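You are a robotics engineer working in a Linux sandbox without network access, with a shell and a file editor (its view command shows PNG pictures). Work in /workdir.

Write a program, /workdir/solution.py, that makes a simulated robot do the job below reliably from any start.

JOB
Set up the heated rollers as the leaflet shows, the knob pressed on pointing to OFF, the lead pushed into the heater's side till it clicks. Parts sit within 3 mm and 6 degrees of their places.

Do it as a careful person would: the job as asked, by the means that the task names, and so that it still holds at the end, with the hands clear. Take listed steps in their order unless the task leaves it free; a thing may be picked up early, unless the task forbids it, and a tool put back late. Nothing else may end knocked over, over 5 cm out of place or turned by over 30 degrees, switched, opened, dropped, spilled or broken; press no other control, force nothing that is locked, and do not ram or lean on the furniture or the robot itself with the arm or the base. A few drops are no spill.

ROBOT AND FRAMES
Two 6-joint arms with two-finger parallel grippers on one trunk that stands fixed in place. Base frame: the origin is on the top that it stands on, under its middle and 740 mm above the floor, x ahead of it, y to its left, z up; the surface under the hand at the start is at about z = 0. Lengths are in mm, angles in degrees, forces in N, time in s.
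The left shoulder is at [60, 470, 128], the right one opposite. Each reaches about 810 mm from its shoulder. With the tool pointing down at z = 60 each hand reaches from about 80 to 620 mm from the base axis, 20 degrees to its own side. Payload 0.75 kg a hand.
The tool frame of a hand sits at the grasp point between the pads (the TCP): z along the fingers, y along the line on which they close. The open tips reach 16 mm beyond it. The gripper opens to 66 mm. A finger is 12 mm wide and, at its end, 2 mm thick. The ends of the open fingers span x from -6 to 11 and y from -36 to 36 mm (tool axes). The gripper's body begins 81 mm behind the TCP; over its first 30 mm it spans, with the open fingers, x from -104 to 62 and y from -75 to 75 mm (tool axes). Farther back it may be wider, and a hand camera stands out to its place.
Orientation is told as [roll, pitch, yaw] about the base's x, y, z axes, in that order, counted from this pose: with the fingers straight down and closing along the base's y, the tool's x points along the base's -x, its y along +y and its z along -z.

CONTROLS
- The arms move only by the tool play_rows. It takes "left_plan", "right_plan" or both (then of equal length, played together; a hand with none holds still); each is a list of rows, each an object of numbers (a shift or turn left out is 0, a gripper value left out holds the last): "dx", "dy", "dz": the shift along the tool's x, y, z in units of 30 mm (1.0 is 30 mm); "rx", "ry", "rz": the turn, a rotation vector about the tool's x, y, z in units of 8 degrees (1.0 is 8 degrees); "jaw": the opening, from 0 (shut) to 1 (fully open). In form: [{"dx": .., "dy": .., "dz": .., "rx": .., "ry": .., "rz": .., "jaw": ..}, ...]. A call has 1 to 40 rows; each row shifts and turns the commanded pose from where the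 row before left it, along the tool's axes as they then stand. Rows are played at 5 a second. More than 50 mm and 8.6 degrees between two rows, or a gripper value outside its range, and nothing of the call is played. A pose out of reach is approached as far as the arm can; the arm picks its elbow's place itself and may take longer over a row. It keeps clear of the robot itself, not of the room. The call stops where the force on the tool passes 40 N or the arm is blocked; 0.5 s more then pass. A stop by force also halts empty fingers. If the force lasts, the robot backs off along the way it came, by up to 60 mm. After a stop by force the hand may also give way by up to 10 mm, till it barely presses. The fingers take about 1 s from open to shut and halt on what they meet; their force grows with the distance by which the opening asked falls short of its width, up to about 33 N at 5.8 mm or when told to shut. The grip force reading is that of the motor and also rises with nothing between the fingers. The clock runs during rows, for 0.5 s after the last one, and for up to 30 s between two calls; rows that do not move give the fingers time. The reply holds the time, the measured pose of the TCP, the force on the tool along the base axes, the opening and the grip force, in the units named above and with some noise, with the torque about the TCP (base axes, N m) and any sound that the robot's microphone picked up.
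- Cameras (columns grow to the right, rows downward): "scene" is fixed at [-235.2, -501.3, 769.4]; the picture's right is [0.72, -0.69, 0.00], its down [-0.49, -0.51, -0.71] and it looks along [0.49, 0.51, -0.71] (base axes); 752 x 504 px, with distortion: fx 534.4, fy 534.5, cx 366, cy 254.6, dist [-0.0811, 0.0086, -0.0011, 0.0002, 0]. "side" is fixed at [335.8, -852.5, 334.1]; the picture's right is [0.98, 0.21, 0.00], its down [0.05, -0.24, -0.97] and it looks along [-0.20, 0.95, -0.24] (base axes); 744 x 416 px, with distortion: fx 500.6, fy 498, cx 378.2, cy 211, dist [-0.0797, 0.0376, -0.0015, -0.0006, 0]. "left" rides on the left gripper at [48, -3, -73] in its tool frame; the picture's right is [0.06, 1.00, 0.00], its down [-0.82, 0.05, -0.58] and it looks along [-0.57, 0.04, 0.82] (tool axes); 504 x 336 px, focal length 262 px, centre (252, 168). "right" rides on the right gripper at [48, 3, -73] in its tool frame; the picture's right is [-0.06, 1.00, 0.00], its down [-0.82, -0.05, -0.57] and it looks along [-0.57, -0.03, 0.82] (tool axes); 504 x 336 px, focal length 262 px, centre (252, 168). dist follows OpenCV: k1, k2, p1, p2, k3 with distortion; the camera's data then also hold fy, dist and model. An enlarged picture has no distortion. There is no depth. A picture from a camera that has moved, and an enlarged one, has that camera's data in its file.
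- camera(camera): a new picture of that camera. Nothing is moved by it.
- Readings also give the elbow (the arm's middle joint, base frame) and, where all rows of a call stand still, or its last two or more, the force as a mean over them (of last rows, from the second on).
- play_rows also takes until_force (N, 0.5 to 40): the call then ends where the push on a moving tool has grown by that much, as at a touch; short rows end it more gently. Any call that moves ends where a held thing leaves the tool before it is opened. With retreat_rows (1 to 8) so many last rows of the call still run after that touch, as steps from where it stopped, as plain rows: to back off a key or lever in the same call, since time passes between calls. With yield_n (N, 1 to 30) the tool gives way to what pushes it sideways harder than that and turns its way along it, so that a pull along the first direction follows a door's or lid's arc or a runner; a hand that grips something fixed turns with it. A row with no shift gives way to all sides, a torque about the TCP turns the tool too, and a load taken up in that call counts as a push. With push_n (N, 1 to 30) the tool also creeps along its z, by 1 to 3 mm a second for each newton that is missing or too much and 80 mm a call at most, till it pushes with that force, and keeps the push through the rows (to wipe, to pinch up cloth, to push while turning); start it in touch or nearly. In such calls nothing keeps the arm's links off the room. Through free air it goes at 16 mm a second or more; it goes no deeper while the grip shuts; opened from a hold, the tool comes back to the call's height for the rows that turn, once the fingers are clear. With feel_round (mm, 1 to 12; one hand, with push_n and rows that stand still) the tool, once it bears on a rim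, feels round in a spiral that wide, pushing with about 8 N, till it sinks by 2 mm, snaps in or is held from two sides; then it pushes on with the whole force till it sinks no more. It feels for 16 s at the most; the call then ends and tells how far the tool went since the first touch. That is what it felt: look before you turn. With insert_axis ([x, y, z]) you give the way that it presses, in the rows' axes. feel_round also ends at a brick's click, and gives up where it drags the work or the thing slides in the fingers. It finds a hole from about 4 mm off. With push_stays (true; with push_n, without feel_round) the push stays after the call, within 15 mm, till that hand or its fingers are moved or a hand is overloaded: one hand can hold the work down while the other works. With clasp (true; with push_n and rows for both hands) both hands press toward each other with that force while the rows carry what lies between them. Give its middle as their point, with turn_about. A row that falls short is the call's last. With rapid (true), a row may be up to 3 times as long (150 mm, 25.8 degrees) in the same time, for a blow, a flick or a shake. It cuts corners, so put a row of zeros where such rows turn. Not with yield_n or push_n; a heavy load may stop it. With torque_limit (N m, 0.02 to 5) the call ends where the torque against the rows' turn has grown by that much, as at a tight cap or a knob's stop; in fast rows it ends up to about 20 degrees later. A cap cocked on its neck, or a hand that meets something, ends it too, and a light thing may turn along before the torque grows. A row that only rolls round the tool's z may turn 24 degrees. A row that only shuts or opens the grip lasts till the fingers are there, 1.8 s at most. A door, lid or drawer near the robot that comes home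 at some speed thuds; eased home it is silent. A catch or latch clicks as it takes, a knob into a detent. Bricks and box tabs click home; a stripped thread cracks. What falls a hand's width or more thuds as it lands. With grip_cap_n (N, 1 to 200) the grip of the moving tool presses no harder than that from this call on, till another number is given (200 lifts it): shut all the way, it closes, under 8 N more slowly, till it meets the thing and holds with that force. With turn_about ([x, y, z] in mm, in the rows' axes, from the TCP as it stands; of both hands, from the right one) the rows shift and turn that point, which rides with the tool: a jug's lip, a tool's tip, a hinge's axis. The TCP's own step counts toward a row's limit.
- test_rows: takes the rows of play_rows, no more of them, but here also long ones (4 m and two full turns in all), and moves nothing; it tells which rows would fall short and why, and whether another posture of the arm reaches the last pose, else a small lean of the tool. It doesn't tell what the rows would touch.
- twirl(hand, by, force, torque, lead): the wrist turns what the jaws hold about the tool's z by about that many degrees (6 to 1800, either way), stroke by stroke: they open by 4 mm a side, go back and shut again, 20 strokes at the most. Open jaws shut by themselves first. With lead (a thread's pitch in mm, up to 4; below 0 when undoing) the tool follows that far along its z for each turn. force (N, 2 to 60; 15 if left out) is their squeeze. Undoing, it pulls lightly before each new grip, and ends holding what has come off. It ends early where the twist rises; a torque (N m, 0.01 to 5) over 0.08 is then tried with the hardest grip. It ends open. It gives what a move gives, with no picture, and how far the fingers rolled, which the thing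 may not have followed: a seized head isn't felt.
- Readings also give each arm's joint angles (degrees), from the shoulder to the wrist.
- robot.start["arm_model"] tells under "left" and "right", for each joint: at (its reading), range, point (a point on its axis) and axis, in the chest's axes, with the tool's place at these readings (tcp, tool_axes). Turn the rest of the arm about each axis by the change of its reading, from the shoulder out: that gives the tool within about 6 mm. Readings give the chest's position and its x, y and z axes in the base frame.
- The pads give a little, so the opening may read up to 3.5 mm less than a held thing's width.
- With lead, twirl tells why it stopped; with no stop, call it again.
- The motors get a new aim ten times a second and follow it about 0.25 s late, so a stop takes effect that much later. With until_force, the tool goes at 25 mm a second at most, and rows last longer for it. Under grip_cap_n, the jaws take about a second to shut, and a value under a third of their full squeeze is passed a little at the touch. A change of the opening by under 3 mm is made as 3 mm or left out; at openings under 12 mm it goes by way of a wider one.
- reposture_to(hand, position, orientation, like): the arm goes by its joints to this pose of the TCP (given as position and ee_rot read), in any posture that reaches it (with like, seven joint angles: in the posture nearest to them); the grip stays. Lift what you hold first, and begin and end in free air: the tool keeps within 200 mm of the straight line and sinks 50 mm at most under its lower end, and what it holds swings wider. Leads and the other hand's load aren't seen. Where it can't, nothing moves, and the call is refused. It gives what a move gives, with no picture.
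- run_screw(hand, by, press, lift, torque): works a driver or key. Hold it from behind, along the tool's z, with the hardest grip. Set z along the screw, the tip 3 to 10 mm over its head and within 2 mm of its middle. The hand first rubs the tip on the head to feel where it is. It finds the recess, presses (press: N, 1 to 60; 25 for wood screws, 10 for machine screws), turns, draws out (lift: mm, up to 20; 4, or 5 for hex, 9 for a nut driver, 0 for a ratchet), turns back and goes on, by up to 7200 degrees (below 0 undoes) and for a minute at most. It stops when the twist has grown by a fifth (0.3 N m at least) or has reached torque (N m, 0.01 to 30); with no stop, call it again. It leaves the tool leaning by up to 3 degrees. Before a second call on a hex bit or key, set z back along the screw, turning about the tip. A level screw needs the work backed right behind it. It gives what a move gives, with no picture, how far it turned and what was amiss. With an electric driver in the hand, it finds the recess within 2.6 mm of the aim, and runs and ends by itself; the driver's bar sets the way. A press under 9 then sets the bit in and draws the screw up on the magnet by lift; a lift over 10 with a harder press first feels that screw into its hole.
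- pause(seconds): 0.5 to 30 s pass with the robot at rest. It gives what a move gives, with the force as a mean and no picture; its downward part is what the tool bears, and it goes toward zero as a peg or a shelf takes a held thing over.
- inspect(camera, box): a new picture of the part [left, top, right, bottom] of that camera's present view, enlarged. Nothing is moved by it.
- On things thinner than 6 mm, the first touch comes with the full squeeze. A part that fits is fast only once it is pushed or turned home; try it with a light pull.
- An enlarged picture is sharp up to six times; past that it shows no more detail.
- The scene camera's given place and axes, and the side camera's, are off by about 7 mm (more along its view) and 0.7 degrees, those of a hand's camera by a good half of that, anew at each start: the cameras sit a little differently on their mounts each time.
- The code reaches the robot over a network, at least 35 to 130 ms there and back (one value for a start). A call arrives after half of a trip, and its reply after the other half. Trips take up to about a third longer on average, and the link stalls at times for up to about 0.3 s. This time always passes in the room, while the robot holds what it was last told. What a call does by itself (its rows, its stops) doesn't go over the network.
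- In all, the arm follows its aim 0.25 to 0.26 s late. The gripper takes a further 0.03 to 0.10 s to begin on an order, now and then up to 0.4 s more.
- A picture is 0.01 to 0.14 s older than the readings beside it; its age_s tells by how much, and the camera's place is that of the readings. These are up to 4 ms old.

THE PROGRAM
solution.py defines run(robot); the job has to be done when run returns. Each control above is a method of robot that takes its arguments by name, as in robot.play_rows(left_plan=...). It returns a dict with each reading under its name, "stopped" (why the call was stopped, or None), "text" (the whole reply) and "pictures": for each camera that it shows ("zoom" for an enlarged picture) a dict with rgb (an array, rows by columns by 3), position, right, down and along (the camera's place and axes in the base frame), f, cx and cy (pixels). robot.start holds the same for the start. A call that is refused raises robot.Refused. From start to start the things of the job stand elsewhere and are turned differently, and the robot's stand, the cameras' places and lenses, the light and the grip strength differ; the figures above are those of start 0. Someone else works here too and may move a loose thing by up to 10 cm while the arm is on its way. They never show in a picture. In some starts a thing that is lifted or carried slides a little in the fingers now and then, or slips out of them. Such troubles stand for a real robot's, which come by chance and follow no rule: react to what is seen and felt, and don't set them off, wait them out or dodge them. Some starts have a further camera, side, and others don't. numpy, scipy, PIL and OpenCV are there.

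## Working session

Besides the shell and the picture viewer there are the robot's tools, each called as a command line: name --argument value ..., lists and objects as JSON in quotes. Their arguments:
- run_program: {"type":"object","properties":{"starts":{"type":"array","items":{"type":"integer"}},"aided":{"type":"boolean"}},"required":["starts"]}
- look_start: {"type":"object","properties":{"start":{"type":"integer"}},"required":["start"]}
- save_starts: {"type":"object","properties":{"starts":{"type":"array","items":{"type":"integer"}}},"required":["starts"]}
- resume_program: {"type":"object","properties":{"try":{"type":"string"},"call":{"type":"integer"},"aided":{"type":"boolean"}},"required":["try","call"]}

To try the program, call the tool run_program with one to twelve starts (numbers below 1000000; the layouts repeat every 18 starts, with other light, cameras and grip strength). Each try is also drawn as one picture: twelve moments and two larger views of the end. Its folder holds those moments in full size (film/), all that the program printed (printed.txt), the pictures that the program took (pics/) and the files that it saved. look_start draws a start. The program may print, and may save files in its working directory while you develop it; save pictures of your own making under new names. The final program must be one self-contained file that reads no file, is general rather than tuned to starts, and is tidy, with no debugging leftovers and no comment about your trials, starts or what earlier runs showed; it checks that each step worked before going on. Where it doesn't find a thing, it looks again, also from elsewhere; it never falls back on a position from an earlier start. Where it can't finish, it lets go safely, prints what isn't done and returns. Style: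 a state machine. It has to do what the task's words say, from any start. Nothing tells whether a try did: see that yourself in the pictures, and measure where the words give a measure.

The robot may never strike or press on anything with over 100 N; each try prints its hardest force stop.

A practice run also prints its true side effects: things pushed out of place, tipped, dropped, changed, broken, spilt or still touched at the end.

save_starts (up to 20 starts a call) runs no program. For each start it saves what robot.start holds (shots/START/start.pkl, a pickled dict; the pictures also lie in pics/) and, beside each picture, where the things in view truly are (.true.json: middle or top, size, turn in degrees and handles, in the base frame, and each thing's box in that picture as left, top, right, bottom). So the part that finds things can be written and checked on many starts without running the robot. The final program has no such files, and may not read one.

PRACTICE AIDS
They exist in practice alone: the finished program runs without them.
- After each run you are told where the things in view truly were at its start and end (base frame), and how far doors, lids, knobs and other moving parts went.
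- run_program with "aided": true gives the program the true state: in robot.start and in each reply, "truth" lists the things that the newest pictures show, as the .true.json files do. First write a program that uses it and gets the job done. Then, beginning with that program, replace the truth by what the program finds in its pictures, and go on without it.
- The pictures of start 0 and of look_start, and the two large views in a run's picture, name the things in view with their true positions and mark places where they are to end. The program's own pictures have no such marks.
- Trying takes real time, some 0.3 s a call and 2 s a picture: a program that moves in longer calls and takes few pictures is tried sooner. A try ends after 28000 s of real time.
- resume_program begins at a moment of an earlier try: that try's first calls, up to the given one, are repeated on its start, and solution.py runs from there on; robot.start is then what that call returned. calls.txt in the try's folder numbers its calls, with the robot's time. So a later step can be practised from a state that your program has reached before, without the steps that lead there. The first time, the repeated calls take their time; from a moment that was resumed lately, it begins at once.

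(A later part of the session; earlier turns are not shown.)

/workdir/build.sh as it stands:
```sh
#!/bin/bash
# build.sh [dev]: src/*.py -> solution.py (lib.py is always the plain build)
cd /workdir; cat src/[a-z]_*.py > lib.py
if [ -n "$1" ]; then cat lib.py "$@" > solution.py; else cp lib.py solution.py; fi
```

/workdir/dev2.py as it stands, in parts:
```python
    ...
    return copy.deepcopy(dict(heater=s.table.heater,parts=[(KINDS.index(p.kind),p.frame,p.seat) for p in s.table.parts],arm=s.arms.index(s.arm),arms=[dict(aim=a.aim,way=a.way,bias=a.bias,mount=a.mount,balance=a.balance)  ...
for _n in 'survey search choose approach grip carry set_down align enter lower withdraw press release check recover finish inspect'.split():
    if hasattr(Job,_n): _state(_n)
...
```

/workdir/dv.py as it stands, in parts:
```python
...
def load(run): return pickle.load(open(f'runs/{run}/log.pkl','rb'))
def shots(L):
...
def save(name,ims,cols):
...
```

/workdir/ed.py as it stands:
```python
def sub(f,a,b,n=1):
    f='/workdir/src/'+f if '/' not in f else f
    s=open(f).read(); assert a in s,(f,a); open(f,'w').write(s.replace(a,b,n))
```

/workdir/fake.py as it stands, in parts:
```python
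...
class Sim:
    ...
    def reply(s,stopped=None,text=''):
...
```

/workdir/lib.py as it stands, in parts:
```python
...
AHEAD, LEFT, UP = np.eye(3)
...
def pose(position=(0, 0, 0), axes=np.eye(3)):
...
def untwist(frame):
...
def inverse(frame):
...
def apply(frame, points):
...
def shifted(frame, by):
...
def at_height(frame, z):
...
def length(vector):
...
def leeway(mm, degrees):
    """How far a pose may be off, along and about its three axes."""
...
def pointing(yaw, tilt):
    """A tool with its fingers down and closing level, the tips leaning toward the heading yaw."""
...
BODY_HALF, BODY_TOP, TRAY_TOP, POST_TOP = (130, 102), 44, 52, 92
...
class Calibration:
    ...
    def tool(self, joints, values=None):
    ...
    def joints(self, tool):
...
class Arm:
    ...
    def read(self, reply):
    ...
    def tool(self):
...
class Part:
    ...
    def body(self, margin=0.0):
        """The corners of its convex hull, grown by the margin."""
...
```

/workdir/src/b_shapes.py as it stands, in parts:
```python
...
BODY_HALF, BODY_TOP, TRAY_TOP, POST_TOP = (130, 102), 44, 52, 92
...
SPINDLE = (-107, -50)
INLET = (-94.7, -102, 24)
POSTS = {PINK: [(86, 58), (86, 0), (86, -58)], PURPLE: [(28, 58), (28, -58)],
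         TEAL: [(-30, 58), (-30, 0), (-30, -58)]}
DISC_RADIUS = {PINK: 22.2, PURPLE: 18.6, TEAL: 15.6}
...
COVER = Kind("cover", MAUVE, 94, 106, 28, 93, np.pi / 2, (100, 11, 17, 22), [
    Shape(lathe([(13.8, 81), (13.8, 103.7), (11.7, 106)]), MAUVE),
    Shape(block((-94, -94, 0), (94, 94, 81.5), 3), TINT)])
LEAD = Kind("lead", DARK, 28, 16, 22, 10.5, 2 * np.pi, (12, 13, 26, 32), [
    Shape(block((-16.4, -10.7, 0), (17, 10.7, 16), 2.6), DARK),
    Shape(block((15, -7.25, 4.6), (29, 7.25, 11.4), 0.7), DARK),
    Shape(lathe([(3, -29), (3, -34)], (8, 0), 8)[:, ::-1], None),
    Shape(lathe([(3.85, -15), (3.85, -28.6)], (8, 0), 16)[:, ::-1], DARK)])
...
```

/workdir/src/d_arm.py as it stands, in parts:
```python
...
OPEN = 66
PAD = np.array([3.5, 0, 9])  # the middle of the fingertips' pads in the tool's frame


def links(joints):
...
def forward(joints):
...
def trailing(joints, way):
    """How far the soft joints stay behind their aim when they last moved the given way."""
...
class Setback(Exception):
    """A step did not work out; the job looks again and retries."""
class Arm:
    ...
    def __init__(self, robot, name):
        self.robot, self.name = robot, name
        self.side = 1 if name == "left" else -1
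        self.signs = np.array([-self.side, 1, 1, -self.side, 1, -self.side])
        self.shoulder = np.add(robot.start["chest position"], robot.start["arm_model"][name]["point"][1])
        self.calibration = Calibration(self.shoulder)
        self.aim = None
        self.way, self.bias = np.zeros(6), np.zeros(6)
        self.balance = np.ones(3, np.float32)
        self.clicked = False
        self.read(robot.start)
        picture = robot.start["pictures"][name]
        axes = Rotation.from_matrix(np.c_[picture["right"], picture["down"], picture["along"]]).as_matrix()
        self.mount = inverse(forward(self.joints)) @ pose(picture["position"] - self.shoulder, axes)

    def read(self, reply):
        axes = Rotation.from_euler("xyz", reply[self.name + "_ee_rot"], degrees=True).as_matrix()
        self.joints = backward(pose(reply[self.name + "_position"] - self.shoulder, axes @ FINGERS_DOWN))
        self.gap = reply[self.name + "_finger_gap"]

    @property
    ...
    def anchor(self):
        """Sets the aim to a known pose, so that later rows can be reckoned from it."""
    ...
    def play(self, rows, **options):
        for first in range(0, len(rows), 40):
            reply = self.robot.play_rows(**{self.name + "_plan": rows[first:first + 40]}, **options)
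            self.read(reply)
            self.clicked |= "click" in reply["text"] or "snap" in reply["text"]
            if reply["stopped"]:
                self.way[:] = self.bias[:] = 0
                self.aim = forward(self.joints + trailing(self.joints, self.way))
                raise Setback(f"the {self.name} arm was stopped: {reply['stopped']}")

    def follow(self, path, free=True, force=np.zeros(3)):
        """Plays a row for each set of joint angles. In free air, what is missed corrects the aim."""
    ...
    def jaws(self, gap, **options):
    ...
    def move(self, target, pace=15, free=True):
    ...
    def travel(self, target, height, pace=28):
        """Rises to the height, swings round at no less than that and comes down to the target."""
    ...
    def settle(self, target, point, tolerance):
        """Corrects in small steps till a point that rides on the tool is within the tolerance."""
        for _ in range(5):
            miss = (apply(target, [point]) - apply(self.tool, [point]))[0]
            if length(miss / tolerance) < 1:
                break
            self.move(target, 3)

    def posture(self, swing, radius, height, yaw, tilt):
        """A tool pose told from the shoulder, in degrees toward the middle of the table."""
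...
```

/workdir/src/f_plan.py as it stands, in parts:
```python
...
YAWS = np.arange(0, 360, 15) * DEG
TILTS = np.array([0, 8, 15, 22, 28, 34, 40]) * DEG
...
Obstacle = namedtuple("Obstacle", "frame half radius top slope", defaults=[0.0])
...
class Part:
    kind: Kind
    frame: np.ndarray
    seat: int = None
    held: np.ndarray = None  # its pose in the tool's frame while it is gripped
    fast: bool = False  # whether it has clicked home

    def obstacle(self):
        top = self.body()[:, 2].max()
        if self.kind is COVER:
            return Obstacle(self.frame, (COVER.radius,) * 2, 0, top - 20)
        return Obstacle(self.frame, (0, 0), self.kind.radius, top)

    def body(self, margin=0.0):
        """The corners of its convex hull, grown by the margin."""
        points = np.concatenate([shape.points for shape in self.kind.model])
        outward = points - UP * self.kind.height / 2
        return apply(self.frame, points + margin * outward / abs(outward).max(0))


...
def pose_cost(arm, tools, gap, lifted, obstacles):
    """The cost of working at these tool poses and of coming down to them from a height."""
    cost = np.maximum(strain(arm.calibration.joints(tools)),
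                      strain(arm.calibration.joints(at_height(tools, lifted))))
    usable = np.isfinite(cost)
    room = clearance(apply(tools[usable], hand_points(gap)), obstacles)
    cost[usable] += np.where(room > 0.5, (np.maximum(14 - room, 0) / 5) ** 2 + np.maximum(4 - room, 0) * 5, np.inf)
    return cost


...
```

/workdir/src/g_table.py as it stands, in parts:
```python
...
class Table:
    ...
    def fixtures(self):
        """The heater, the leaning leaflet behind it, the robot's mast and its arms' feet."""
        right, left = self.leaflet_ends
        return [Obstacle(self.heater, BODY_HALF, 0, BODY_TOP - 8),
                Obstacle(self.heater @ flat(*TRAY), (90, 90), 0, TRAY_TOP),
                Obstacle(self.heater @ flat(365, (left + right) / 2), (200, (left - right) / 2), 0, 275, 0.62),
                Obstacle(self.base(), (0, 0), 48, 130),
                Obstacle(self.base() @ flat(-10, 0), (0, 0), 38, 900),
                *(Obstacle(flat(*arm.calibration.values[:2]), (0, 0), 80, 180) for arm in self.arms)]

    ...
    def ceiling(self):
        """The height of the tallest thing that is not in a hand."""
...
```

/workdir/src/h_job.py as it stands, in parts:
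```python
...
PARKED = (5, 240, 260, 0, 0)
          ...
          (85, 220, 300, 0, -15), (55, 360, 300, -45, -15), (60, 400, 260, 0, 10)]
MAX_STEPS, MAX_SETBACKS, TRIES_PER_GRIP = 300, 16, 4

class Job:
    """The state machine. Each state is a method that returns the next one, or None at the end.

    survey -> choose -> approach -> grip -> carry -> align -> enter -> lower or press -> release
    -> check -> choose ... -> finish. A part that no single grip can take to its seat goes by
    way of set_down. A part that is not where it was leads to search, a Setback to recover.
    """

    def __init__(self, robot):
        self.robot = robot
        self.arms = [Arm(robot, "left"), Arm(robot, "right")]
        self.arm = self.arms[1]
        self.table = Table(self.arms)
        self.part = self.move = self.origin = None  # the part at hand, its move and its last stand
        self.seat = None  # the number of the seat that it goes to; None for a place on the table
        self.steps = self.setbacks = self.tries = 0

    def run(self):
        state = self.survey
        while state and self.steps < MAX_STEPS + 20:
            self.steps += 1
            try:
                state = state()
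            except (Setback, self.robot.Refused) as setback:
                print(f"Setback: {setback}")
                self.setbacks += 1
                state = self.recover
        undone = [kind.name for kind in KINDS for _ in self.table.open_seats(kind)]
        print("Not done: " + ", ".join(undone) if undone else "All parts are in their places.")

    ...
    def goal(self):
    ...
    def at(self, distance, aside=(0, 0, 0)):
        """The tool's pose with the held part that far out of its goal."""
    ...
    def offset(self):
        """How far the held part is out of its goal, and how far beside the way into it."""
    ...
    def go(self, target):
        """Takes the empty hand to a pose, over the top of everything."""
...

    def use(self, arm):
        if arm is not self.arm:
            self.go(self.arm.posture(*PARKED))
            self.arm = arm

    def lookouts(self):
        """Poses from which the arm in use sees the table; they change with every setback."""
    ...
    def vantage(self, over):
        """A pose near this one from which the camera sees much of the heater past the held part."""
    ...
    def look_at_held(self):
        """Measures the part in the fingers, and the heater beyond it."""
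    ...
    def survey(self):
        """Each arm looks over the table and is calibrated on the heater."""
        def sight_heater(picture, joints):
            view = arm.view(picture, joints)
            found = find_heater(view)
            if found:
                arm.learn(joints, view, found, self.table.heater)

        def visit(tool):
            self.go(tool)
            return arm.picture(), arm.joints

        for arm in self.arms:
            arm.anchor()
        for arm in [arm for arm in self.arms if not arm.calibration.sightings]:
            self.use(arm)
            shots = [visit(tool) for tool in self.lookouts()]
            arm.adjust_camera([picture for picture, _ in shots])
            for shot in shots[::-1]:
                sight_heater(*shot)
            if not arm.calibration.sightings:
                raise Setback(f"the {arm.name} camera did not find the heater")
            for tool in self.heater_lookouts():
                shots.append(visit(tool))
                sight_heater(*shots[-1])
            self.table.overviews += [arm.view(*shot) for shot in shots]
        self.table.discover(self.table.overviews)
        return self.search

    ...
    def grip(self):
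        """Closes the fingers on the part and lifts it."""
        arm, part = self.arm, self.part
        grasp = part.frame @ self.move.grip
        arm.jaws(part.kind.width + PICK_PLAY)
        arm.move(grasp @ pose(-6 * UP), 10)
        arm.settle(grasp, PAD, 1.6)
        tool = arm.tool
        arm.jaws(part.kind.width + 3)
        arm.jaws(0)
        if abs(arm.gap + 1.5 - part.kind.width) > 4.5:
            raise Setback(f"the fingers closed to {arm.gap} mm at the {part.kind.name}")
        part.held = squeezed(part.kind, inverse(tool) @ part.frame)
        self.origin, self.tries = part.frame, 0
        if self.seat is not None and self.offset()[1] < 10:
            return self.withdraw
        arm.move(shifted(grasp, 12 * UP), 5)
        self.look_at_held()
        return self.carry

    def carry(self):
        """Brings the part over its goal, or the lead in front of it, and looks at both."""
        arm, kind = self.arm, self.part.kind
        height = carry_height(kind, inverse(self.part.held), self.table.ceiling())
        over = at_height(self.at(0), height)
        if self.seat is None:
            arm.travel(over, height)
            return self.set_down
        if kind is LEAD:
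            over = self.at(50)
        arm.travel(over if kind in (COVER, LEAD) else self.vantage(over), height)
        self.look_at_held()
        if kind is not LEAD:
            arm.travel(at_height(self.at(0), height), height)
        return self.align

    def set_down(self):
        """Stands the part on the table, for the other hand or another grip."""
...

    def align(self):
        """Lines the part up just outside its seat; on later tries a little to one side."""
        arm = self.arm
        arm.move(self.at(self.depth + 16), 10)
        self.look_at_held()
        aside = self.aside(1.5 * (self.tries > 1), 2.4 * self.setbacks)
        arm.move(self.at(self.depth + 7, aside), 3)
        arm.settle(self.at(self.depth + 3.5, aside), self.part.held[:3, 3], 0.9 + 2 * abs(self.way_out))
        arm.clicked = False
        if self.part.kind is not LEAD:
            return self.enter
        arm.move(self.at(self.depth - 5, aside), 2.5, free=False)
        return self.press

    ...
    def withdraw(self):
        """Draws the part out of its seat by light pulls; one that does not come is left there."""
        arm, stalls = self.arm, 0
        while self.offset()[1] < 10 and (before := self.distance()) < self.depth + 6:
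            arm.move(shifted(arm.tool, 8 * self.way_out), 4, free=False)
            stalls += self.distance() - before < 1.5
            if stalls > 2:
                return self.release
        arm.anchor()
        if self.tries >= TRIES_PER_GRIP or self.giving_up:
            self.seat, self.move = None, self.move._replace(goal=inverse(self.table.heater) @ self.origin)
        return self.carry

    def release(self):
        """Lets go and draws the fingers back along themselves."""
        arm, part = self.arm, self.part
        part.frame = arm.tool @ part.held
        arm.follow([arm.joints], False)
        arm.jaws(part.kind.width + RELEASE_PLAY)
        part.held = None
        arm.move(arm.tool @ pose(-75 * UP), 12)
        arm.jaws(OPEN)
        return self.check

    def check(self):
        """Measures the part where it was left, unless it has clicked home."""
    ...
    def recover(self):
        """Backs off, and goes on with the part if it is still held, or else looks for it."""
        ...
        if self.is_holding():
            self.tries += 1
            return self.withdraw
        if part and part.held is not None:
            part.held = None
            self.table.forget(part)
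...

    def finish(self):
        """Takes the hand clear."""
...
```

View /workdir/v/a.png

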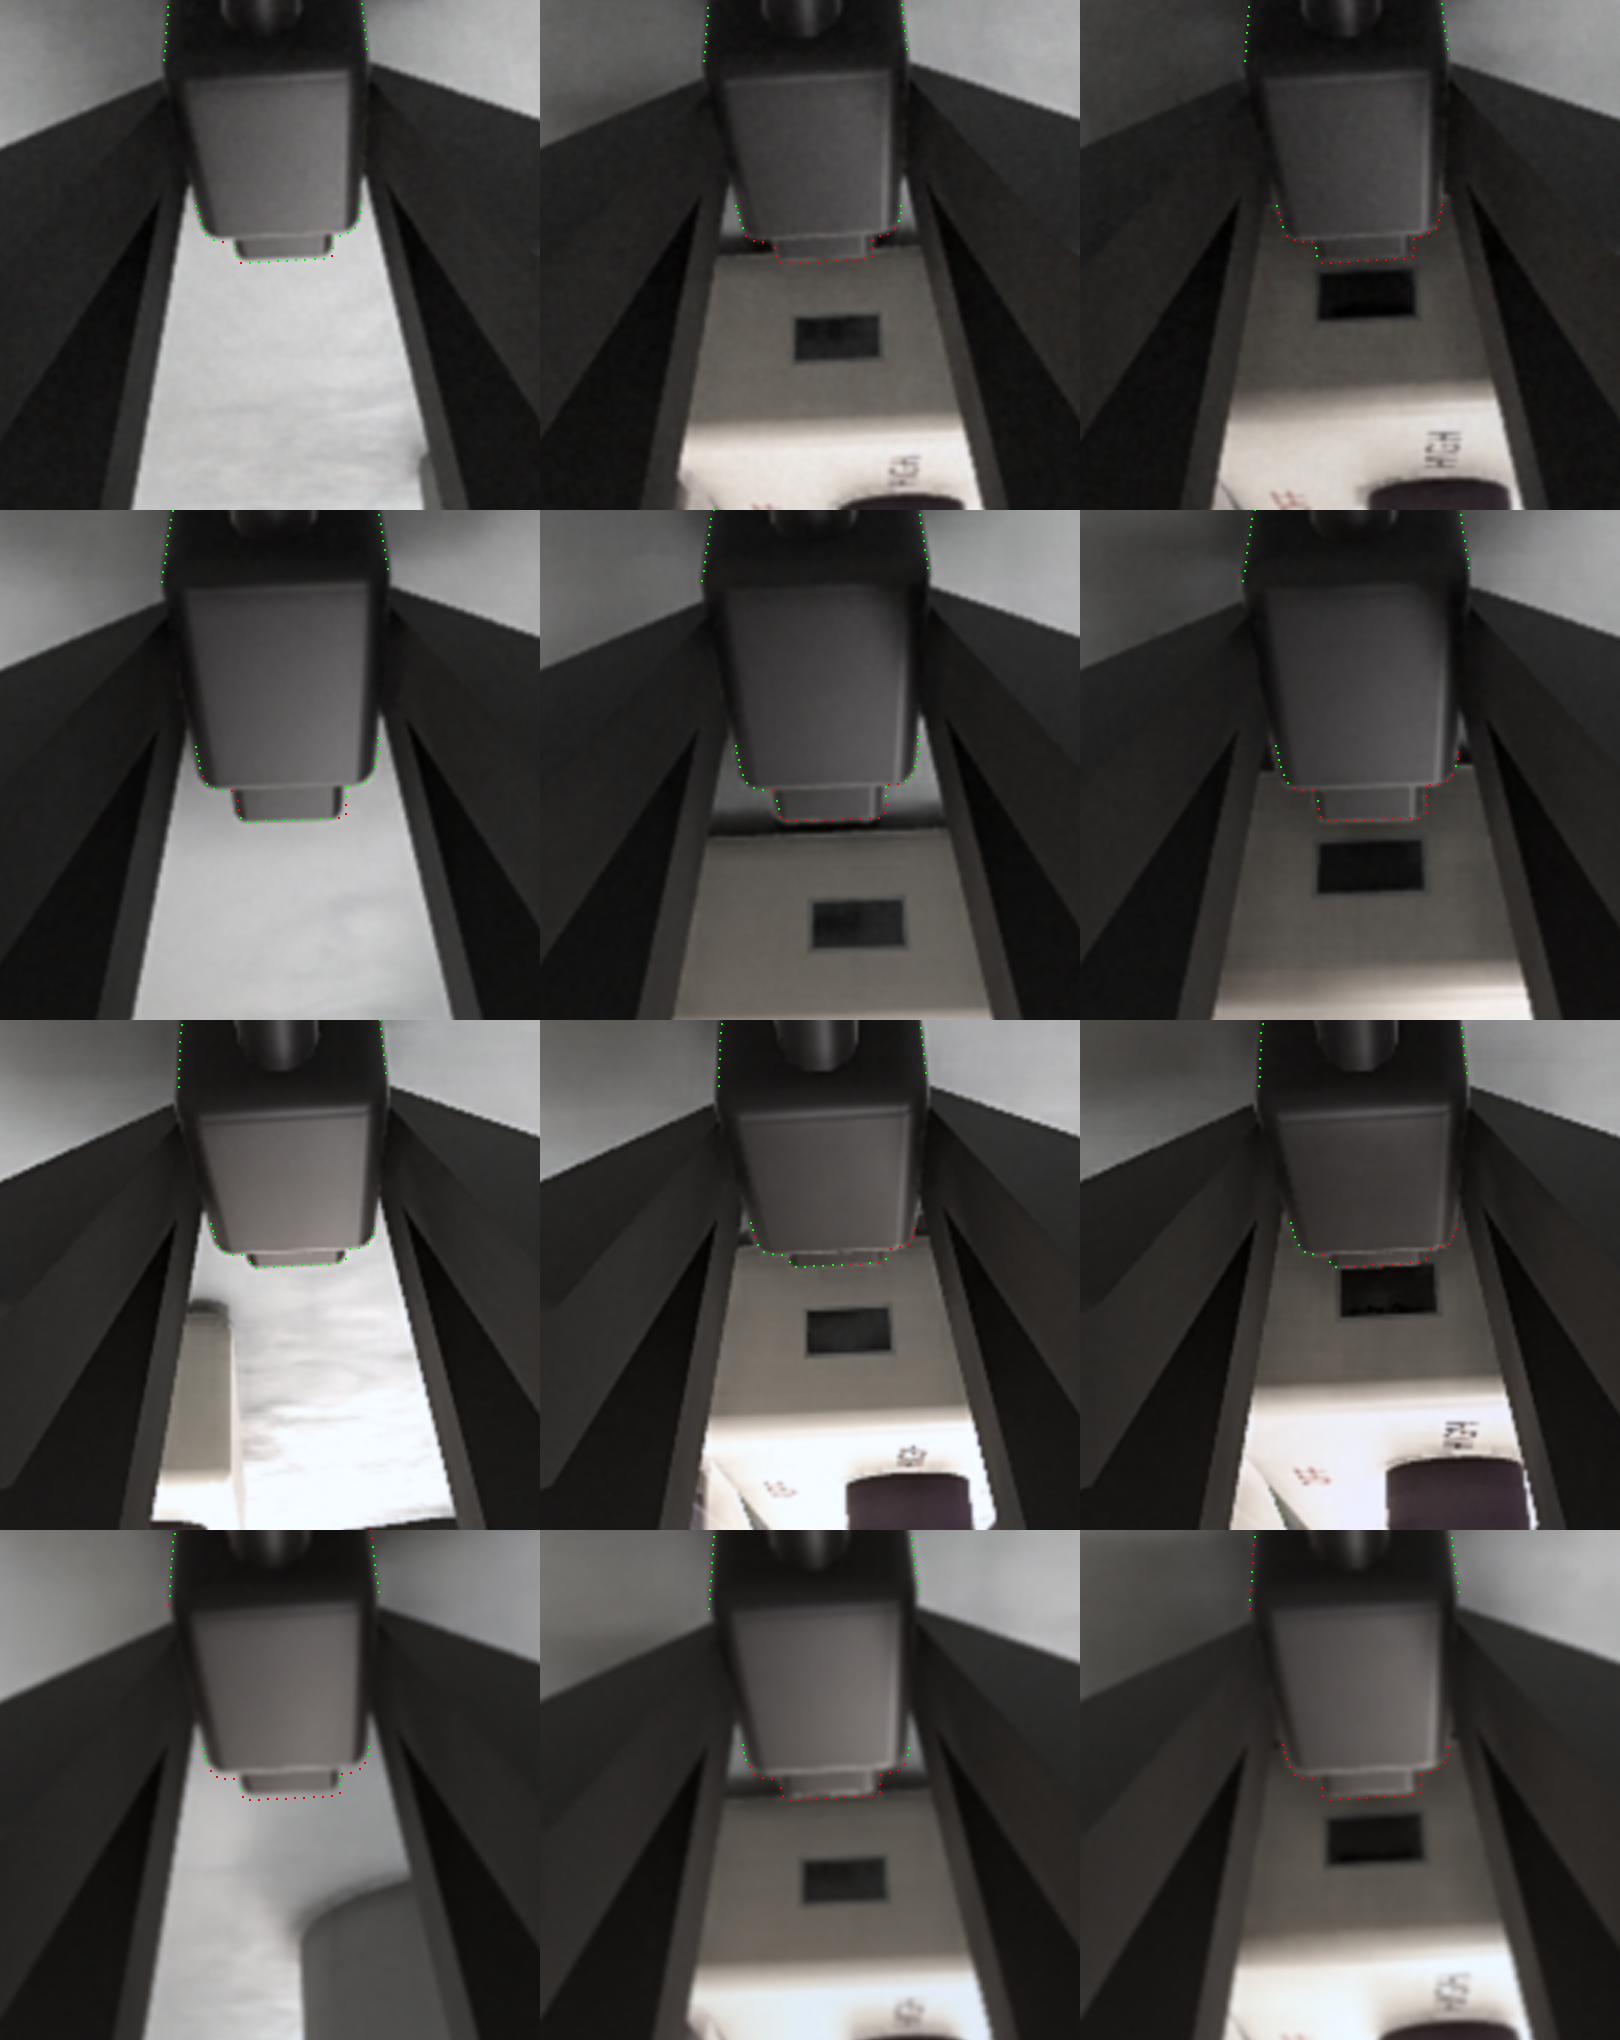

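```bash
cd /workdir && cat > y1.py <<'E'
from dv import *
import glob
F=[]
for d in sorted(glob.glob('runs/015_start*'))[:8]:
    st,L=load(d[5:]); R={e['n']:e['reply'] for e in L if e['k']=='call'}; s=None
    for e in L:
        if e['k']=='state': s=e['name']
        if e['k']=='follow' and e['free'] and s in('grip','align'): F.append(length(R[e['n']][e['arm']+'_wrist_force']))
print(len(F),np.percentile(F,[50,90,99,99.8,100]))
st,L=load('015_start28')
ims=[]
for h,p,l,e in shots(L):
    if h=='left' and 16<e['n']<26: ims.append(cv2.resize(p['rgb'],None,fx=1.5,fy=1.5))
save('v/a.png',ims[:4],2)
E
python y1.py; cat fake.py | head -80
```

```text
769 [ 4.85 13.94 16.8  17.89 18.64]
"""crude offline robot: python fake.py LAYOUT [event...]  events: slip:NAME:ROWS[:lie]  move:NAME  jam:NAME:N  heater:CALL"""
import sys,os,importlib.util,time
from dv import *
import lib
COL={'large roller':(200,70,120),'medium roller':(120,80,185),'small roller':(40,160,150),'pin cup':(220,170,50),'knob':(90,62,95),'cover':(90,62,95),'lead':(45,45,45)}
CC={PINK:COL['large roller'],PURPLE:COL['medium roller'],TEAL:COL['small roller']}
class Sim:
    class Refused(Exception): pass
    def __init__(s,lay,events=(),seed=0):
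        s.start=pickle.load(open(f'/workdir/shots/{lay}/start.pkl','rb')); T=layout(lay); s.rng=np.random.default_rng(seed); s.ev=[e.split(':') for e in events]
        s.H=flat(*[t['centre'] for t in T if t['name']=='roller heater'][0][:2]); s.parts=[]
        for t in T:
            if t['name'] in NAMES:
                k=kind_of(NAMES[t['name']]); s.parts.append(Part(k,flat(*t['centre'][:2],0,t['yaw']*DEG+np.pi/2)@pose((-6*(k is LEAD),0,0))))
        s.A={h:Arm(Fake(s.start),h) for h in('left','right')}; s.t=0; s.n=0; s.minclear=(99,)
        for a in s.A.values(): a.aim=forward(a.joints+trailing(a.joints,a.way)); a.part=None; a.rows=0
    def reply(s,stopped=None,text=''):
        r=dict(time=s.t,stopped=stopped,text='time'+text); s.n+=1
        for h,a in s.A.items():
            t=a.tool; r[h+'_position']=t[:3,3]; r[h+'_ee_rot']=Rotation.from_matrix(t[:3,:3]@FINGERS_DOWN).as_euler('xyz',degrees=True); r[h+'_finger_gap']=a.gap; r[h+'_wrist_force']=np.zeros(3)
        return r
    def servo(s,a):
        q=backward(shifted(a.aim,s.rng.normal(0,.3,3))); q0=q
        for _ in range(2): q=q0-trailing(q,np.zeros(6))
        fr=trailing(q,np.ones(6))-trailing(q,np.zeros(6)); a.joints=np.clip(a.joints,q-fr,q+fr)
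        if a.part: a.part.frame=a.tool@a.part.held
    def event(s,what,kind):
        return next((e for e in s.ev if e[0]==what and kind.name.startswith(e[1])),None)
    def reposture_to(s,hand,position,orientation,like):
        a=s.A[hand]; a.aim=pose(position-a.shoulder,Rotation.from_euler('xyz',orientation,degrees=True).as_matrix()@FINGERS_DOWN); s.servo(a); s.t+=1; return s.reply()
    def pause(s,seconds): return s.reply()
    def drop(s,a,lie=False):
        p=a.part; a.part=None; p.held=None
        for i,g in enumerate(SEATS[p.kind]):
            if length((s.H@g-p.frame)[:3,3])<4: p.frame=pose((s.H@g)[:3,3],standing(p.frame)[:3,:3]); p.seat=i; return
        lie=lie or lean_of(p.frame)>.5; p.frame=standing(p.frame)
        while (abs((inverse(s.H)@p.frame)[:2,3])<np.add(BODY_HALF,p.kind.radius+40*lie)).all(): p.frame=shifted(p.frame,(-5,0,0))
        if lie:
            p.frame=p.frame@turn(UP,s.rng.uniform(0,7))@pose((0,0,p.kind.width/2))@turn(LEFT,np.pi/2)@pose((0,0,-p.kind.height/2)); f=p.frame
            while min(length(o.body().mean(0)[:2]-p.body().mean(0)[:2])-o.kind.radius for o in s.parts if o is not p)<45 or (abs((inverse(s.H)@p.frame)[:2,3])<np.add(BODY_HALF,65)).all(): p.frame=shifted(f,s.rng.normal(0,50,3)*(1,1,0))
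    def play_rows(s,left_plan=None,right_plan=None,**o):
        a=s.A['left' if left_plan else 'right']; text=''; assert len(left_plan or right_plan)<=40
        for r in left_plan or right_plan:
            v=np.array([r.get(k,0) for k in('dx','dy','dz','rx','ry','rz')])*np.r_[30,30,30,[8*DEG]*3]; assert length(v[:3])<50 and length(v[3:])<8.6*DEG and np.isfinite(v).all()
            a.aim=a.aim@twist(v); s.t+=.2
            if v.any(): s.servo(a)
            if 'jaw' in r:
                g=r['jaw']*66
                if a.part and g>a.part.kind.width: s.drop(a)
                if not a.part:
                    for p in s.parts:
                        l=apply(inverse(p.frame)@a.tool,[PAD])[0]
                        if g<p.kind.width and length(l[:2])<11 and 0<l[2]<p.kind.height+3:
                            a.part=p; p.seat=None; p.held=squeezed(p.kind,inverse(a.tool)@p.frame); a.rows=0; p.frame=a.tool@p.held
                a.gap=a.part.kind.width-1.3 if a.part else g
            pts=apply(a.tool,hand_points(a.gap))
            for p in s.parts:
                if p is not a.part and length(apply(inverse(p.frame)@a.tool,[PAD])[0,:2])>30 and lean_of(p.frame)<.5:
                    s.minclear=min(s.minclear,(float(clearance(pts,[p.obstacle()])),p.kind.name,s.n))
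                    if a.part and a.part.kind is not COVER: s.minclear=min(s.minclear,(float(clearance(a.part.body(),[p.obstacle()])),'held-'+p.kind.name,s.n))
                e=s.event('move',p.kind)
                if e and s.n>60 and p.seat is None and not a.part and length((a.tool-p.frame)[:3,3])<p.kind.height+float(e[2]):
                    s.ev.remove(e); f=p.frame
                    while p.frame is f or min(length((o.frame-p.frame)[:2,3])-o.kind.radius for o in s.parts if o is not p)<p.kind.radius+15 or (abs((inverse(s.H)@p.frame)[:2,3])<np.add(BODY_HALF,p.kind.radius*1.4+10)).all() or length(p.frame[:2,3])<90: p.frame=shifted(f,s.rng.uniform(-70,70,3)*(1,1,0))
            s.minclear=min(s.minclear,(float(pts[:,2].min()+3),'table',s.n))
            if a.part:
                p=a.part; a.rows+=1; e=s.event('slip',p.kind)
                if e and a.rows>int(e[2]): s.ev.remove(e); s.drop(a,len(e)>3); a.gap=0; return s.reply('it left the fingers')
                e=s.event('slide',p.kind)
                if e and a.rows>int(e[2]): s.ev.remove(e); p.held=pose(PAD+(1,0,4))@turn(LEFT,6*DEG)@pose(-PAD)@p.held
                for g in SEATS[p.kind]:
                    g=s.H@g; d=length(ENTRY[p.kind]); out=g[:3,:3]@ENTRY[p.kind]/d; off=(p.frame-g)[:3,3]; e=s.event('jam',p.kind); lim=d if e else 0
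                    if length(np.cross(off,out))<15 and off@out<lim:
                        a.joints=a.calibration.joints(pose(g[:3,3]+lim*out,a.last[:3,:3])@inverse(p.held)); p.frame=a.tool@p.held; a.jam=True
                        if not e and off@out<-8: text='\nheard: snap'
                    elif e and getattr(a,'jam',0) and off@out>d+6:
                        a.jam=False; e[2]=int(e[2])-1
                        if not e[2]: s.ev.remove(e)
                a.last=p.frame
            else: a.jam=False
```

View /workdir/v/a.png

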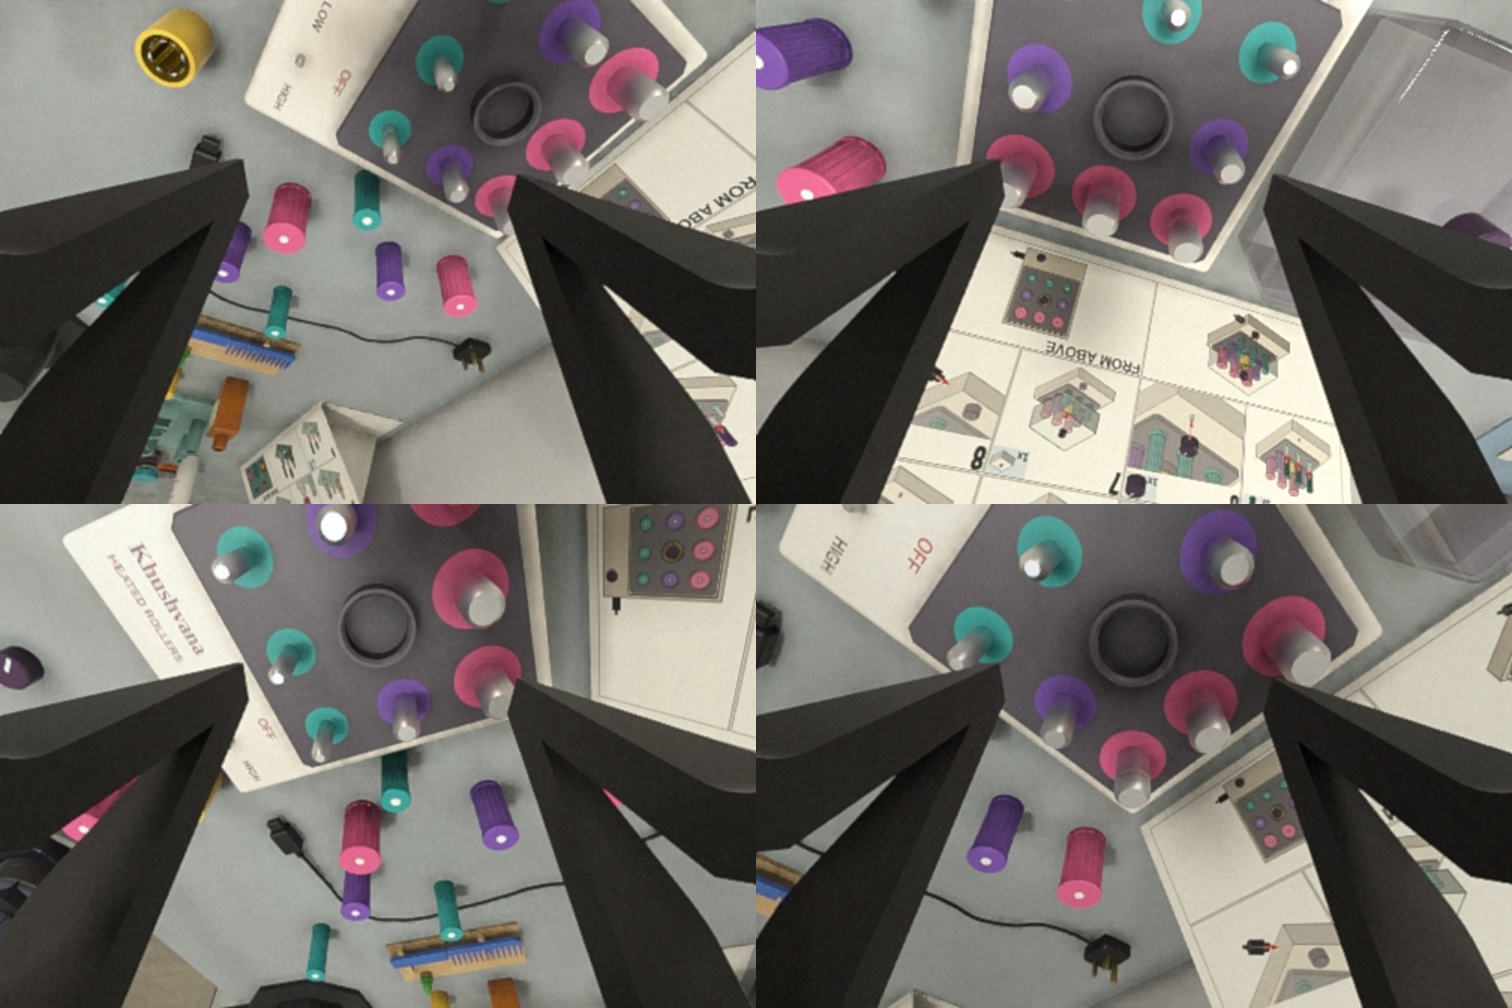

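```bash
cd /workdir && cp -r src old/src_c5a && python - <<'E'
from ed import sub
sub('b_shapes.py','''INLET = (-94.7, -102, 24)
''','''INLET = (-94.7, -102, 24)
BARE_CORNER = (-106, 80, BODY_TOP)
''')
sub('d_arm.py','''PAD = np.array([3.5, 0, 9])  # the middle of the fingertips' pads in the tool's frame
''','''PAD = np.array([3.5, 0, 9])  # the middle of the fingertips' pads in the tool's frame
TIP = np.array([8.9, 0, 15.5])  # their lowest corner when they lean
''')
sub('d_arm.py','''        self.gap = reply[self.name + "_finger_gap"]
''','''        self.gap, self.force = reply[self.name + "_finger_gap"], length(reply[self.name + "_wrist_force"])
''')
sub('d_arm.py','''        self.clicked = False
        self.read''','''        self.clicked = False
        self.shunned = []  # tool poses at which a grip has failed
        self.read''')
sub('d_arm.py','''            if reply["stopped"]:
                self.way[:] = self.bias[:] = 0
                self.aim = forward(self.joints + trailing(self.joints, self.way))
                raise Setback(f"the {self.name} arm was stopped: {reply['stopped']}")
''','''            if reply["stopped"] or "out of reach" in reply["text"]:
                self.way[:] = self.bias[:] = 0
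                self.aim = forward(self.joints + trailing(self.joints, self.way))
                raise Setback(f"the {self.name} arm fell short: {reply['stopped'] or 'out of reach'}")
''')
sub('d_arm.py','''        """Corrects in small steps till a point that rides on the tool is within the tolerance."""
        for _ in range(5):
            miss = (apply(target, [point]) - apply(self.tool, [point]))[0]
            if length(miss / tolerance) < 1:
''','''        """Corrects in small steps till a point on the tool is within the tolerance, or it touches."""
        for _ in range(5):
            miss = (apply(target, [point]) - apply(self.tool, [point]))[0]
            if length(miss / tolerance) < 1 or self.force > 22:
''')
sub('f_plan.py','''    fast: bool = False  # whether it has clicked home
''','''    stand: np.ndarray = None  # where it last stood on the table
    fast: bool = False  # whether it has clicked home
    failures: int = 0  # how often it did not get into its seat
''')
sub('f_plan.py','''    usable = np.isfinite(cost)
''','''    for shunned in arm.shunned:
        cost += 4 * (length(untwist(inverse(shunned) @ tools) / leeway(15, 5)) < 1)
    usable = np.isfinite(cost)
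''')
sub('g_table.py','(0, 0), 80, 180)','(0, 0), 102, 180)')
sub('h_job.py','MAX_STEPS, MAX_SETBACKS, TRIES_PER_GRIP = 300, 16, 4','MAX_STEPS, MAX_SETBACKS, TRIES_PER_GRIP = 320, 16, 2')
sub('h_job.py','''    survey -> choose -> approach -> grip -> carry -> align -> enter -> lower or press -> release
    -> check -> choose ... -> finish. A part that no single grip can take to its seat goes by
    way of set_down. A part that is not where it was leads to search, a Setback to recover.
''','''    survey -> search, then for each part: choose -> approach -> grip -> carry ->
        cup, rollers, cover:  hover -> align -> enter -> lower
        knob:                 hover -> align -> enter -> press
        lead:       steady -> hover -> gauge -> align -> press
        to change the grip:   set_down
    -> release -> check, and at last finish. A part that is not where it was leads to search,
    and a Setback to recover and withdraw.
''')
sub('h_job.py','''        self.part = self.move = self.origin = None  # the part at hand, its move and its last stand
''','''        self.helper = None  # the other arm while it holds the heater down
        self.part = self.move = None  # the part at hand and its move
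''')
sub('h_job.py','self.steps = self.setbacks = self.tries = 0','self.steps = self.setbacks = 0')
sub('h_job.py','''                self.setbacks += 1
''','''                self.setbacks += 1
                if state in (self.approach, self.grip):
                    self.arm.shunned.append(self.part.frame @ self.move.grip)
''')
sub('h_job.py','''    def use(self, arm):
        if arm is not self.arm:
            self.go(self.arm.posture(*PARKED))
            self.arm = arm
''','''    def park(self, arm):
        arm.travel(arm.posture(*PARKED), self.table.ceiling() + 35)

    def use(self, arm):
        if arm is not self.arm:
            self.park(self.arm)
            self.arm = arm

    def dismiss_helper(self):
        if self.helper:
            self.park(self.helper)
            self.helper.jaws(OPEN)
            self.helper = None
''')
sub('h_job.py','''        self.origin, self.tries = part.frame, 0
        if self.seat is not None and self.offset()[1] < 10:
            return self.withdraw
''','''        if self.seat is not None and self.offset()[1] < 10:
            return self.withdraw
        part.stand = part.frame
''')
sub('h_job.py','''            over = self.at(50)
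        arm.travel(over if kind in (COVER, LEAD) else self.vantage(over), height)
        self.look_at_held()
        if kind is not LEAD:
            arm.travel(at_height(self.at(0), height), height)
        return self.align
''','''            over = self.at(70)
        arm.travel(over if kind in (COVER, LEAD) else self.vantage(over), height)
        self.look_at_held()
        if kind is LEAD:
            return self.steady
        arm.travel(at_height(self.at(0), height), height)
        return self.hover
''')
sub('h_job.py','''    def align(self):
        """Lines the part up just outside its seat; on later tries a little to one side."""
        arm = self.arm
        arm.move(self.at(self.depth + 16), 10)
        self.look_at_held()
        aside = self.aside(1.5 * (self.tries > 1), 2.4 * self.setbacks)
''','''    def steady(self):
        """Holds the heater down with the other hand's fingertips, against the push on the lead."""
        table, gap = self.table, 14
        helper = next(arm for arm in self.arms if arm is not self.arm)
        tools = table.heater @ pose(BARE_CORNER) @ pointing(YAWS[:, None], TILTS[1:]).reshape(-1, 4, 4) @ pose(-TIP)
        obstacles = table.obstacles(self.part) + [Obstacle(self.goal, (0, 0), 125, 900)]
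        cost = pose_cost(helper, tools, gap, table.ceiling() + 35, obstacles)
        if np.isfinite(cost.min()):
            self.helper, rest = helper, tools[np.argmin(cost)]
            helper.anchor()
            helper.jaws(gap)
            helper.travel(shifted(rest, 15 * UP), table.ceiling() + 35)
            helper.move(shifted(rest, -2 * UP), 2, free=False)
            helper.follow([helper.joints] * 2, False, -10 * UP)
            if length((helper.tool - rest)[:3, 3] / (15, 15, 4)) > 1:
                raise Setback(f"the {helper.name} hand does not rest on the heater")
        return self.hover

    def hover(self):
        """Measures the part and the heater again from close to the seat."""
        self.arm.move(self.at(self.depth + 16), 10)
        self.look_at_held()
        return self.gauge if self.part.kind is LEAD else self.align

    def gauge(self):
        """Touches the table with the lead, which tells its height better than a picture does."""
        arm, part = self.arm, self.part
        drop = -self.goal[2, 3] * UP
        arm.move(self.at(self.depth + 12, drop + 5 * UP), 4)
        arm.move(self.at(self.depth + 12, drop - 3.5 * UP), 1.5, free=False)
        frame, camera = arm.tool @ part.held, arm.tool @ arm.mount
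        if abs(frame[2, 3]) < 3:
            sight = (frame - camera)[:3, 3]
            part.held = inverse(arm.tool) @ shifted(frame, -frame[2, 3] * sight / sight[2])
        arm.move(self.at(self.depth + 12), 4)
        return self.align

    def align(self):
        """Lines the part up just outside its seat; on later tries a little to one side."""
        arm, failures = self.arm, self.part.failures
        aside = self.aside(1.3 * (failures > 2), 2.4 * failures)
''')
sub('h_job.py','''        arm.move(self.at(self.depth - 5, aside), 2.5, free=False)
''','''        arm.move(self.at(self.depth - 3, aside), 2, free=False)
''')
sub('h_job.py','''        if self.tries >= TRIES_PER_GRIP or self.giving_up:
            self.seat, self.move = None, self.move._replace(goal=inverse(self.table.heater) @ self.origin)
        return self.carry
''','''        if self.regrip or self.giving_up:
            self.seat, self.move = None, self.move._replace(goal=inverse(self.table.heater) @ self.part.stand)
        return self.carry
''')
sub('h_job.py','''        arm.jaws(OPEN)
        return self.check
''','''        arm.jaws(OPEN)
        self.dismiss_helper()
        return self.check
''')
sub('h_job.py','''            self.tries += 1
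            return self.withdraw
''','''            part.failures += 1
            return self.withdraw
        self.dismiss_helper()
''')
sub('h_job.py','''        self.go(self.arm.posture(*PARKED))


def run''','''        self.park(self.arm)


def run''')
sub('h_job.py','''        arm.anchor()
        if self.regrip or''','''        arm.anchor()
        self.dismiss_helper()
        if self.part.failures % TRIES_PER_GRIP == 0 < self.part.failures or''')
E
sed -i "s/'survey search choose approach grip carry set_down align/'survey search choose approach grip carry set_down steady hover gauge align/" dev2.py
./build.sh; sed -n 80,140p fake.py | tail -25; for l in 5 14; do OMP_NUM_THREADS=1 timeout 280 python fake.py $l 2>&1 | tail -5 & done; wait
```

```text
        a=s.A[camera]; pic=dict(s.start['pictures'][camera]); v=View(pic,a.tool@a.mount,np.ones(3,np.float32)); s.n+=1
        im=np.full((336*3,504*3,3),170,np.uint8)
        def P(pts,c):
            if apply(inverse(v.frame),pts)[:,2].max()>10: cv2.fillConvexPoly(im,cv2.convexHull(np.round(np.clip(v.project(pts),-3e3,3e3)*3+1).astype(np.int32)),c)
        P(apply(s.H,BODY),(225,212,198))
        if (inverse(s.H)@v.frame)[1,3]<-102: P(apply(s.H,COVERED_HEATER[2].points),(25,25,25))
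        P(apply(s.H,HEATER[-1].points),(80,74,86))
        for sh in HEATER[17:-1]: P(apply(s.H,sh.points),CC[sh.channel])
        items=[[(apply(s.H,lathe([(POST_RADIUS[c],52),(POST_RADIUS[c],88),(POST_RADIUS[c]-3,92)],pl)),(150,150,150)),(apply(s.H,lathe([(POST_RADIUS[c]-3.05,92)],pl)),(235,235,235))] for c in POSTS for pl in POSTS[c]
               if not any(p.kind.colour==c and length((p.frame-s.H@flat(*pl,52))[:3,3])<30 for p in s.parts)]
        for p in s.parts:
            if p.kind is COVER:
                old=im.copy(); P(apply(p.frame,COVER.model[1].points),(110,90,120)); im=cv2.addWeighted(im,.3,old,.7,0)
            items.append([(apply(p.frame,sh.points),(235,235,230) if sh.channel==LIGHT else (45,45,45) if sh.channel in(DARK,None) else COL[p.kind.name]) for sh in p.kind.model[::-1] if sh.channel!=TINT
                          and not(sh is p.kind.model[0] and p.kind not in(COVER,LEAD) and (inverse(p.frame)@v.frame)[2,3]<p.kind.height)])
        for it in sorted(items,key=lambda it:-length(it[0][0].mean(0)[:2]-v.frame[:2,3])+1e3*(a.part is not None and length(it[-1][0].mean(0)-a.tool[:3,3])<35)):
            for pts,c in it: P(pts,c)
        for w in fingers(a.gap)+finger_screens(a.gap)[2:]: P(apply(a.tool,w),(25,25,25))
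        pic['rgb']=np.clip(cv2.resize(im,(504,336),interpolation=cv2.INTER_AREA)+s.rng.normal(0,1.5,(336,504,3)),0,255).astype(np.uint8)
        return dict(pictures={camera:pic},stopped=None,text='')
if __name__=='__main__':
    lay=int(sys.argv[1]); sim=Sim(lay%18,sys.argv[2:],lay); d=f'/workdir/runs/fake{lay}'; os.makedirs(d,exist_ok=True); src=''.join(open(f).read() for f in('lib.py','dev.py','dev2.py')).replace('> 1300','> 4000'); os.chdir(d)
    if os.path.exists('log.txt'): os.remove('log.txt')
    open('sol.py','w').write(src); sys.path.insert(0,d); import sol; t0=time.time(); sol.run(sim)
    print('layout',lay,'seated',sum(p.seat is not None for p in sim.parts),'calls',sim.n,'steps',sol._J[0].steps,'t %.0f'%sim.t,'clear',sim.minclear,'left',sim.ev,'cpu %.0f'%(time.time()-t0))
Setback: the left hand does not rest on the heater
Setback: the left hand does not rest on the heater
Setback: the left hand does not rest on the heater
Not done: lead
layout 14 seated 11 calls 740 steps 245 t 1112 clear (2.052587049592475, 'table', 614) left [] cpu 68
Setback: the left hand does not rest on the heater
Setback: the left hand does not rest on the heater
Setback: the left hand does not rest on the heater
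Not done: lead
layout 5 seated 11 calls 736 steps 245 t 1094 clear (3.4451674895606033, 'table', 434) left [] cpu 93
```

```bash
cd /workdir && python - <<'E'
from ed import sub
sub('h_job.py','''                raise Setback(f"the {helper.name} hand does not rest on the heater")
''','''                self.dismiss_helper()
''')
s=open('fake.py').read()
s=s.replace('''        if a.part: a.part.frame=a.tool@a.part.held
    def event''','''        tip=apply(inverse(s.H)@a.tool,[TIP])[0]
        if not a.part and (abs(tip[:2])<BODY_HALF).all() and tip[2]<44: a.joints=a.calibration.joints(shifted(a.tool,UP*(44-tip[2])))
        if a.part:
            a.part.frame=a.tool@a.part.held; low=a.part.body()[:,2].min()
            if low<0: a.joints=a.calibration.joints(shifted(a.tool,-UP*low)); a.part.frame=a.tool@a.part.held
    def event''')
open('fake.py','w').write(s)
E
./build.sh; for l in 5 14; do OMP_NUM_THREADS=1 timeout 280 python fake.py $l 2>&1 | tail -5 & done; wait; grep -h " cost " runs/fake5/log.txt runs/fake14/log.txt | cut -c1-130
```

```text
All parts are in their places.
layout 14 seated 12 calls 392 steps 125 t 554 clear (4.05857152639809, 'table', 361) left [] cpu 46
All parts are in their places.
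layout 5 seated 12 calls 388 steps 125 t 521 clear (0.0, 'cover', 379) left [] cpu 48
44 86    pin cup [-179.0 -52.8 0.0] seat 0 right cost 0.1 tilt 0 q [58.4 35.6 62.3 -0.0 82.1 -1.6]
71 115    large roller [132.0 -147.1 0.0] seat 0 right cost 1.4 tilt 22 q [56.1 36.1 62.2 1.6 59.7 -4.5]
98 146    large roller [55.0 -157.0 0.0] seat 1 right cost 1.0 tilt 8 q [53.6 36.2 59.6 -1.3 76.3 8.8]
125 175    large roller [7.1 -247.3 0.0] seat 2 right cost 0.1 tilt 0 q [49.4 32.3 66.1 -0.0 81.6 -10.7]
152 206    medium roller [126.9 -234.0 0.0] seat 0 right cost 1.5 tilt 15 q [63.1 35.0 62.6 -5.0 68.2 19.3]
179 238    medium roller [-186.8 -254.1 0.0] seat 1 right cost 0.7 tilt 0 q [54.3 24.5 79.0 -0.0 76.5 54.3]
205 270    small roller [-165.0 -183.0 0.0] seat 0 right cost 0.4 tilt 8 q [67.9 34.8 62.1 -3.2 75.8 23.5]
233 303    small roller [-29.2 -186.0 0.0] seat 1 right cost 0.3 tilt 0 q [64.1 28.9 71.8 -0.0 79.3 19.1]
260 334    small roller [-81.0 -175.0 0.0] seat 2 right cost 0.2 tilt 0 q [60.8 18.9 87.9 -0.0 73.3 15.8]
287 364    knob [-178.9 37.3 0.0] seat 0 right cost 1.8 tilt 0 q [71.1 16.4 100.3 0.0 63.3 -138.9]
319 411    cover [2.9 248.9 0.0] seat 0 left cost 1.5 tilt 22 q [-64.0 29.4 66.0 7.7 64.0 -21.2]
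349 452    lead [-123.3 -293.6 0.0] seat 0 right cost 14.0 tilt 8 q [63.4 6.7 121.4 5.0 44.9 -30.0]
387 516    lead [-94.7 -119.0 16.0] seat 0 right cost 14.0 tilt 8 q [63.4 6.7 121.4 5.0 44.9 -30.0]
44 85    pin cup [-172.8 -86.6 0.0] seat 0 left cost 0.7 tilt 8 q [-54.9 37.5 59.2 1.4 75.4 -10.1]
72 124    large roller [-10.8 -346.3 0.0] seat 0 right cost 6.9 tilt 34 q [54.4 45.0 49.9 4.0 51.4 -7.1]
100 168    large roller [60.1 -194.0 0.0] seat 1 right cost 3.9 tilt 22 q [53.3 42.3 51.2 -3.5 64.8 9.2]
128 200    large roller [-68.0 -264.9 0.0] seat 2 right cost 0.8 tilt 15 q [47.7 36.7 59.7 3.3 68.9 -13.1]
155 231    medium roller [117.0 -175.0 0.0] seat 0 right cost 3.2 tilt 28 q [59.6 41.0 55.1 0.2 55.8 -0.5]
183 263    medium roller [-161.0 -324.4 0.0] seat 1 right cost 1.0 tilt 8 q [53.8 33.6 64.2 -1.3 74.3 9.1]
210 296    small roller [-269.8 -111.8 0.0] seat 0 left cost 0.9 tilt 8 q [-56.7 20.2 86.2 1.7 65.8 -12.3]
238 337    small roller [183.0 -249.9 0.0] seat 1 right cost 0.8 tilt 8 q [61.9 38.0 56.5 -0.3 77.5 1.9]
267 375    small roller [9.9 -405.0 0.0] seat 2 right cost 0.2 tilt 0 q [58.6 32.7 65.4 -0.0 81.9 13.6]
294 408    knob [-209.8 -21.0 0.0] seat 0 right cost 1.1 tilt 0 q [66.7 28.4 81.0 -0.0 70.6 81.7]
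324 450    cover [-10.1 301.1 0.0] seat 0 left cost 0.7 tilt 15 q [-55.4 30.5 62.7 2.8 72.0 -10.9]
353 487    lead [-249.5 -229.8 0.0] seat 0 right cost 6.4 tilt 22 q [56.2 12.2 116.4 21.4 34.7 -49.7]
391 549    lead [-94.7 -119.0 16.0] seat 0 right cost 6.4 tilt 22 q [56.2 12.2 116.4 21.4 34.7 -49.7]
```

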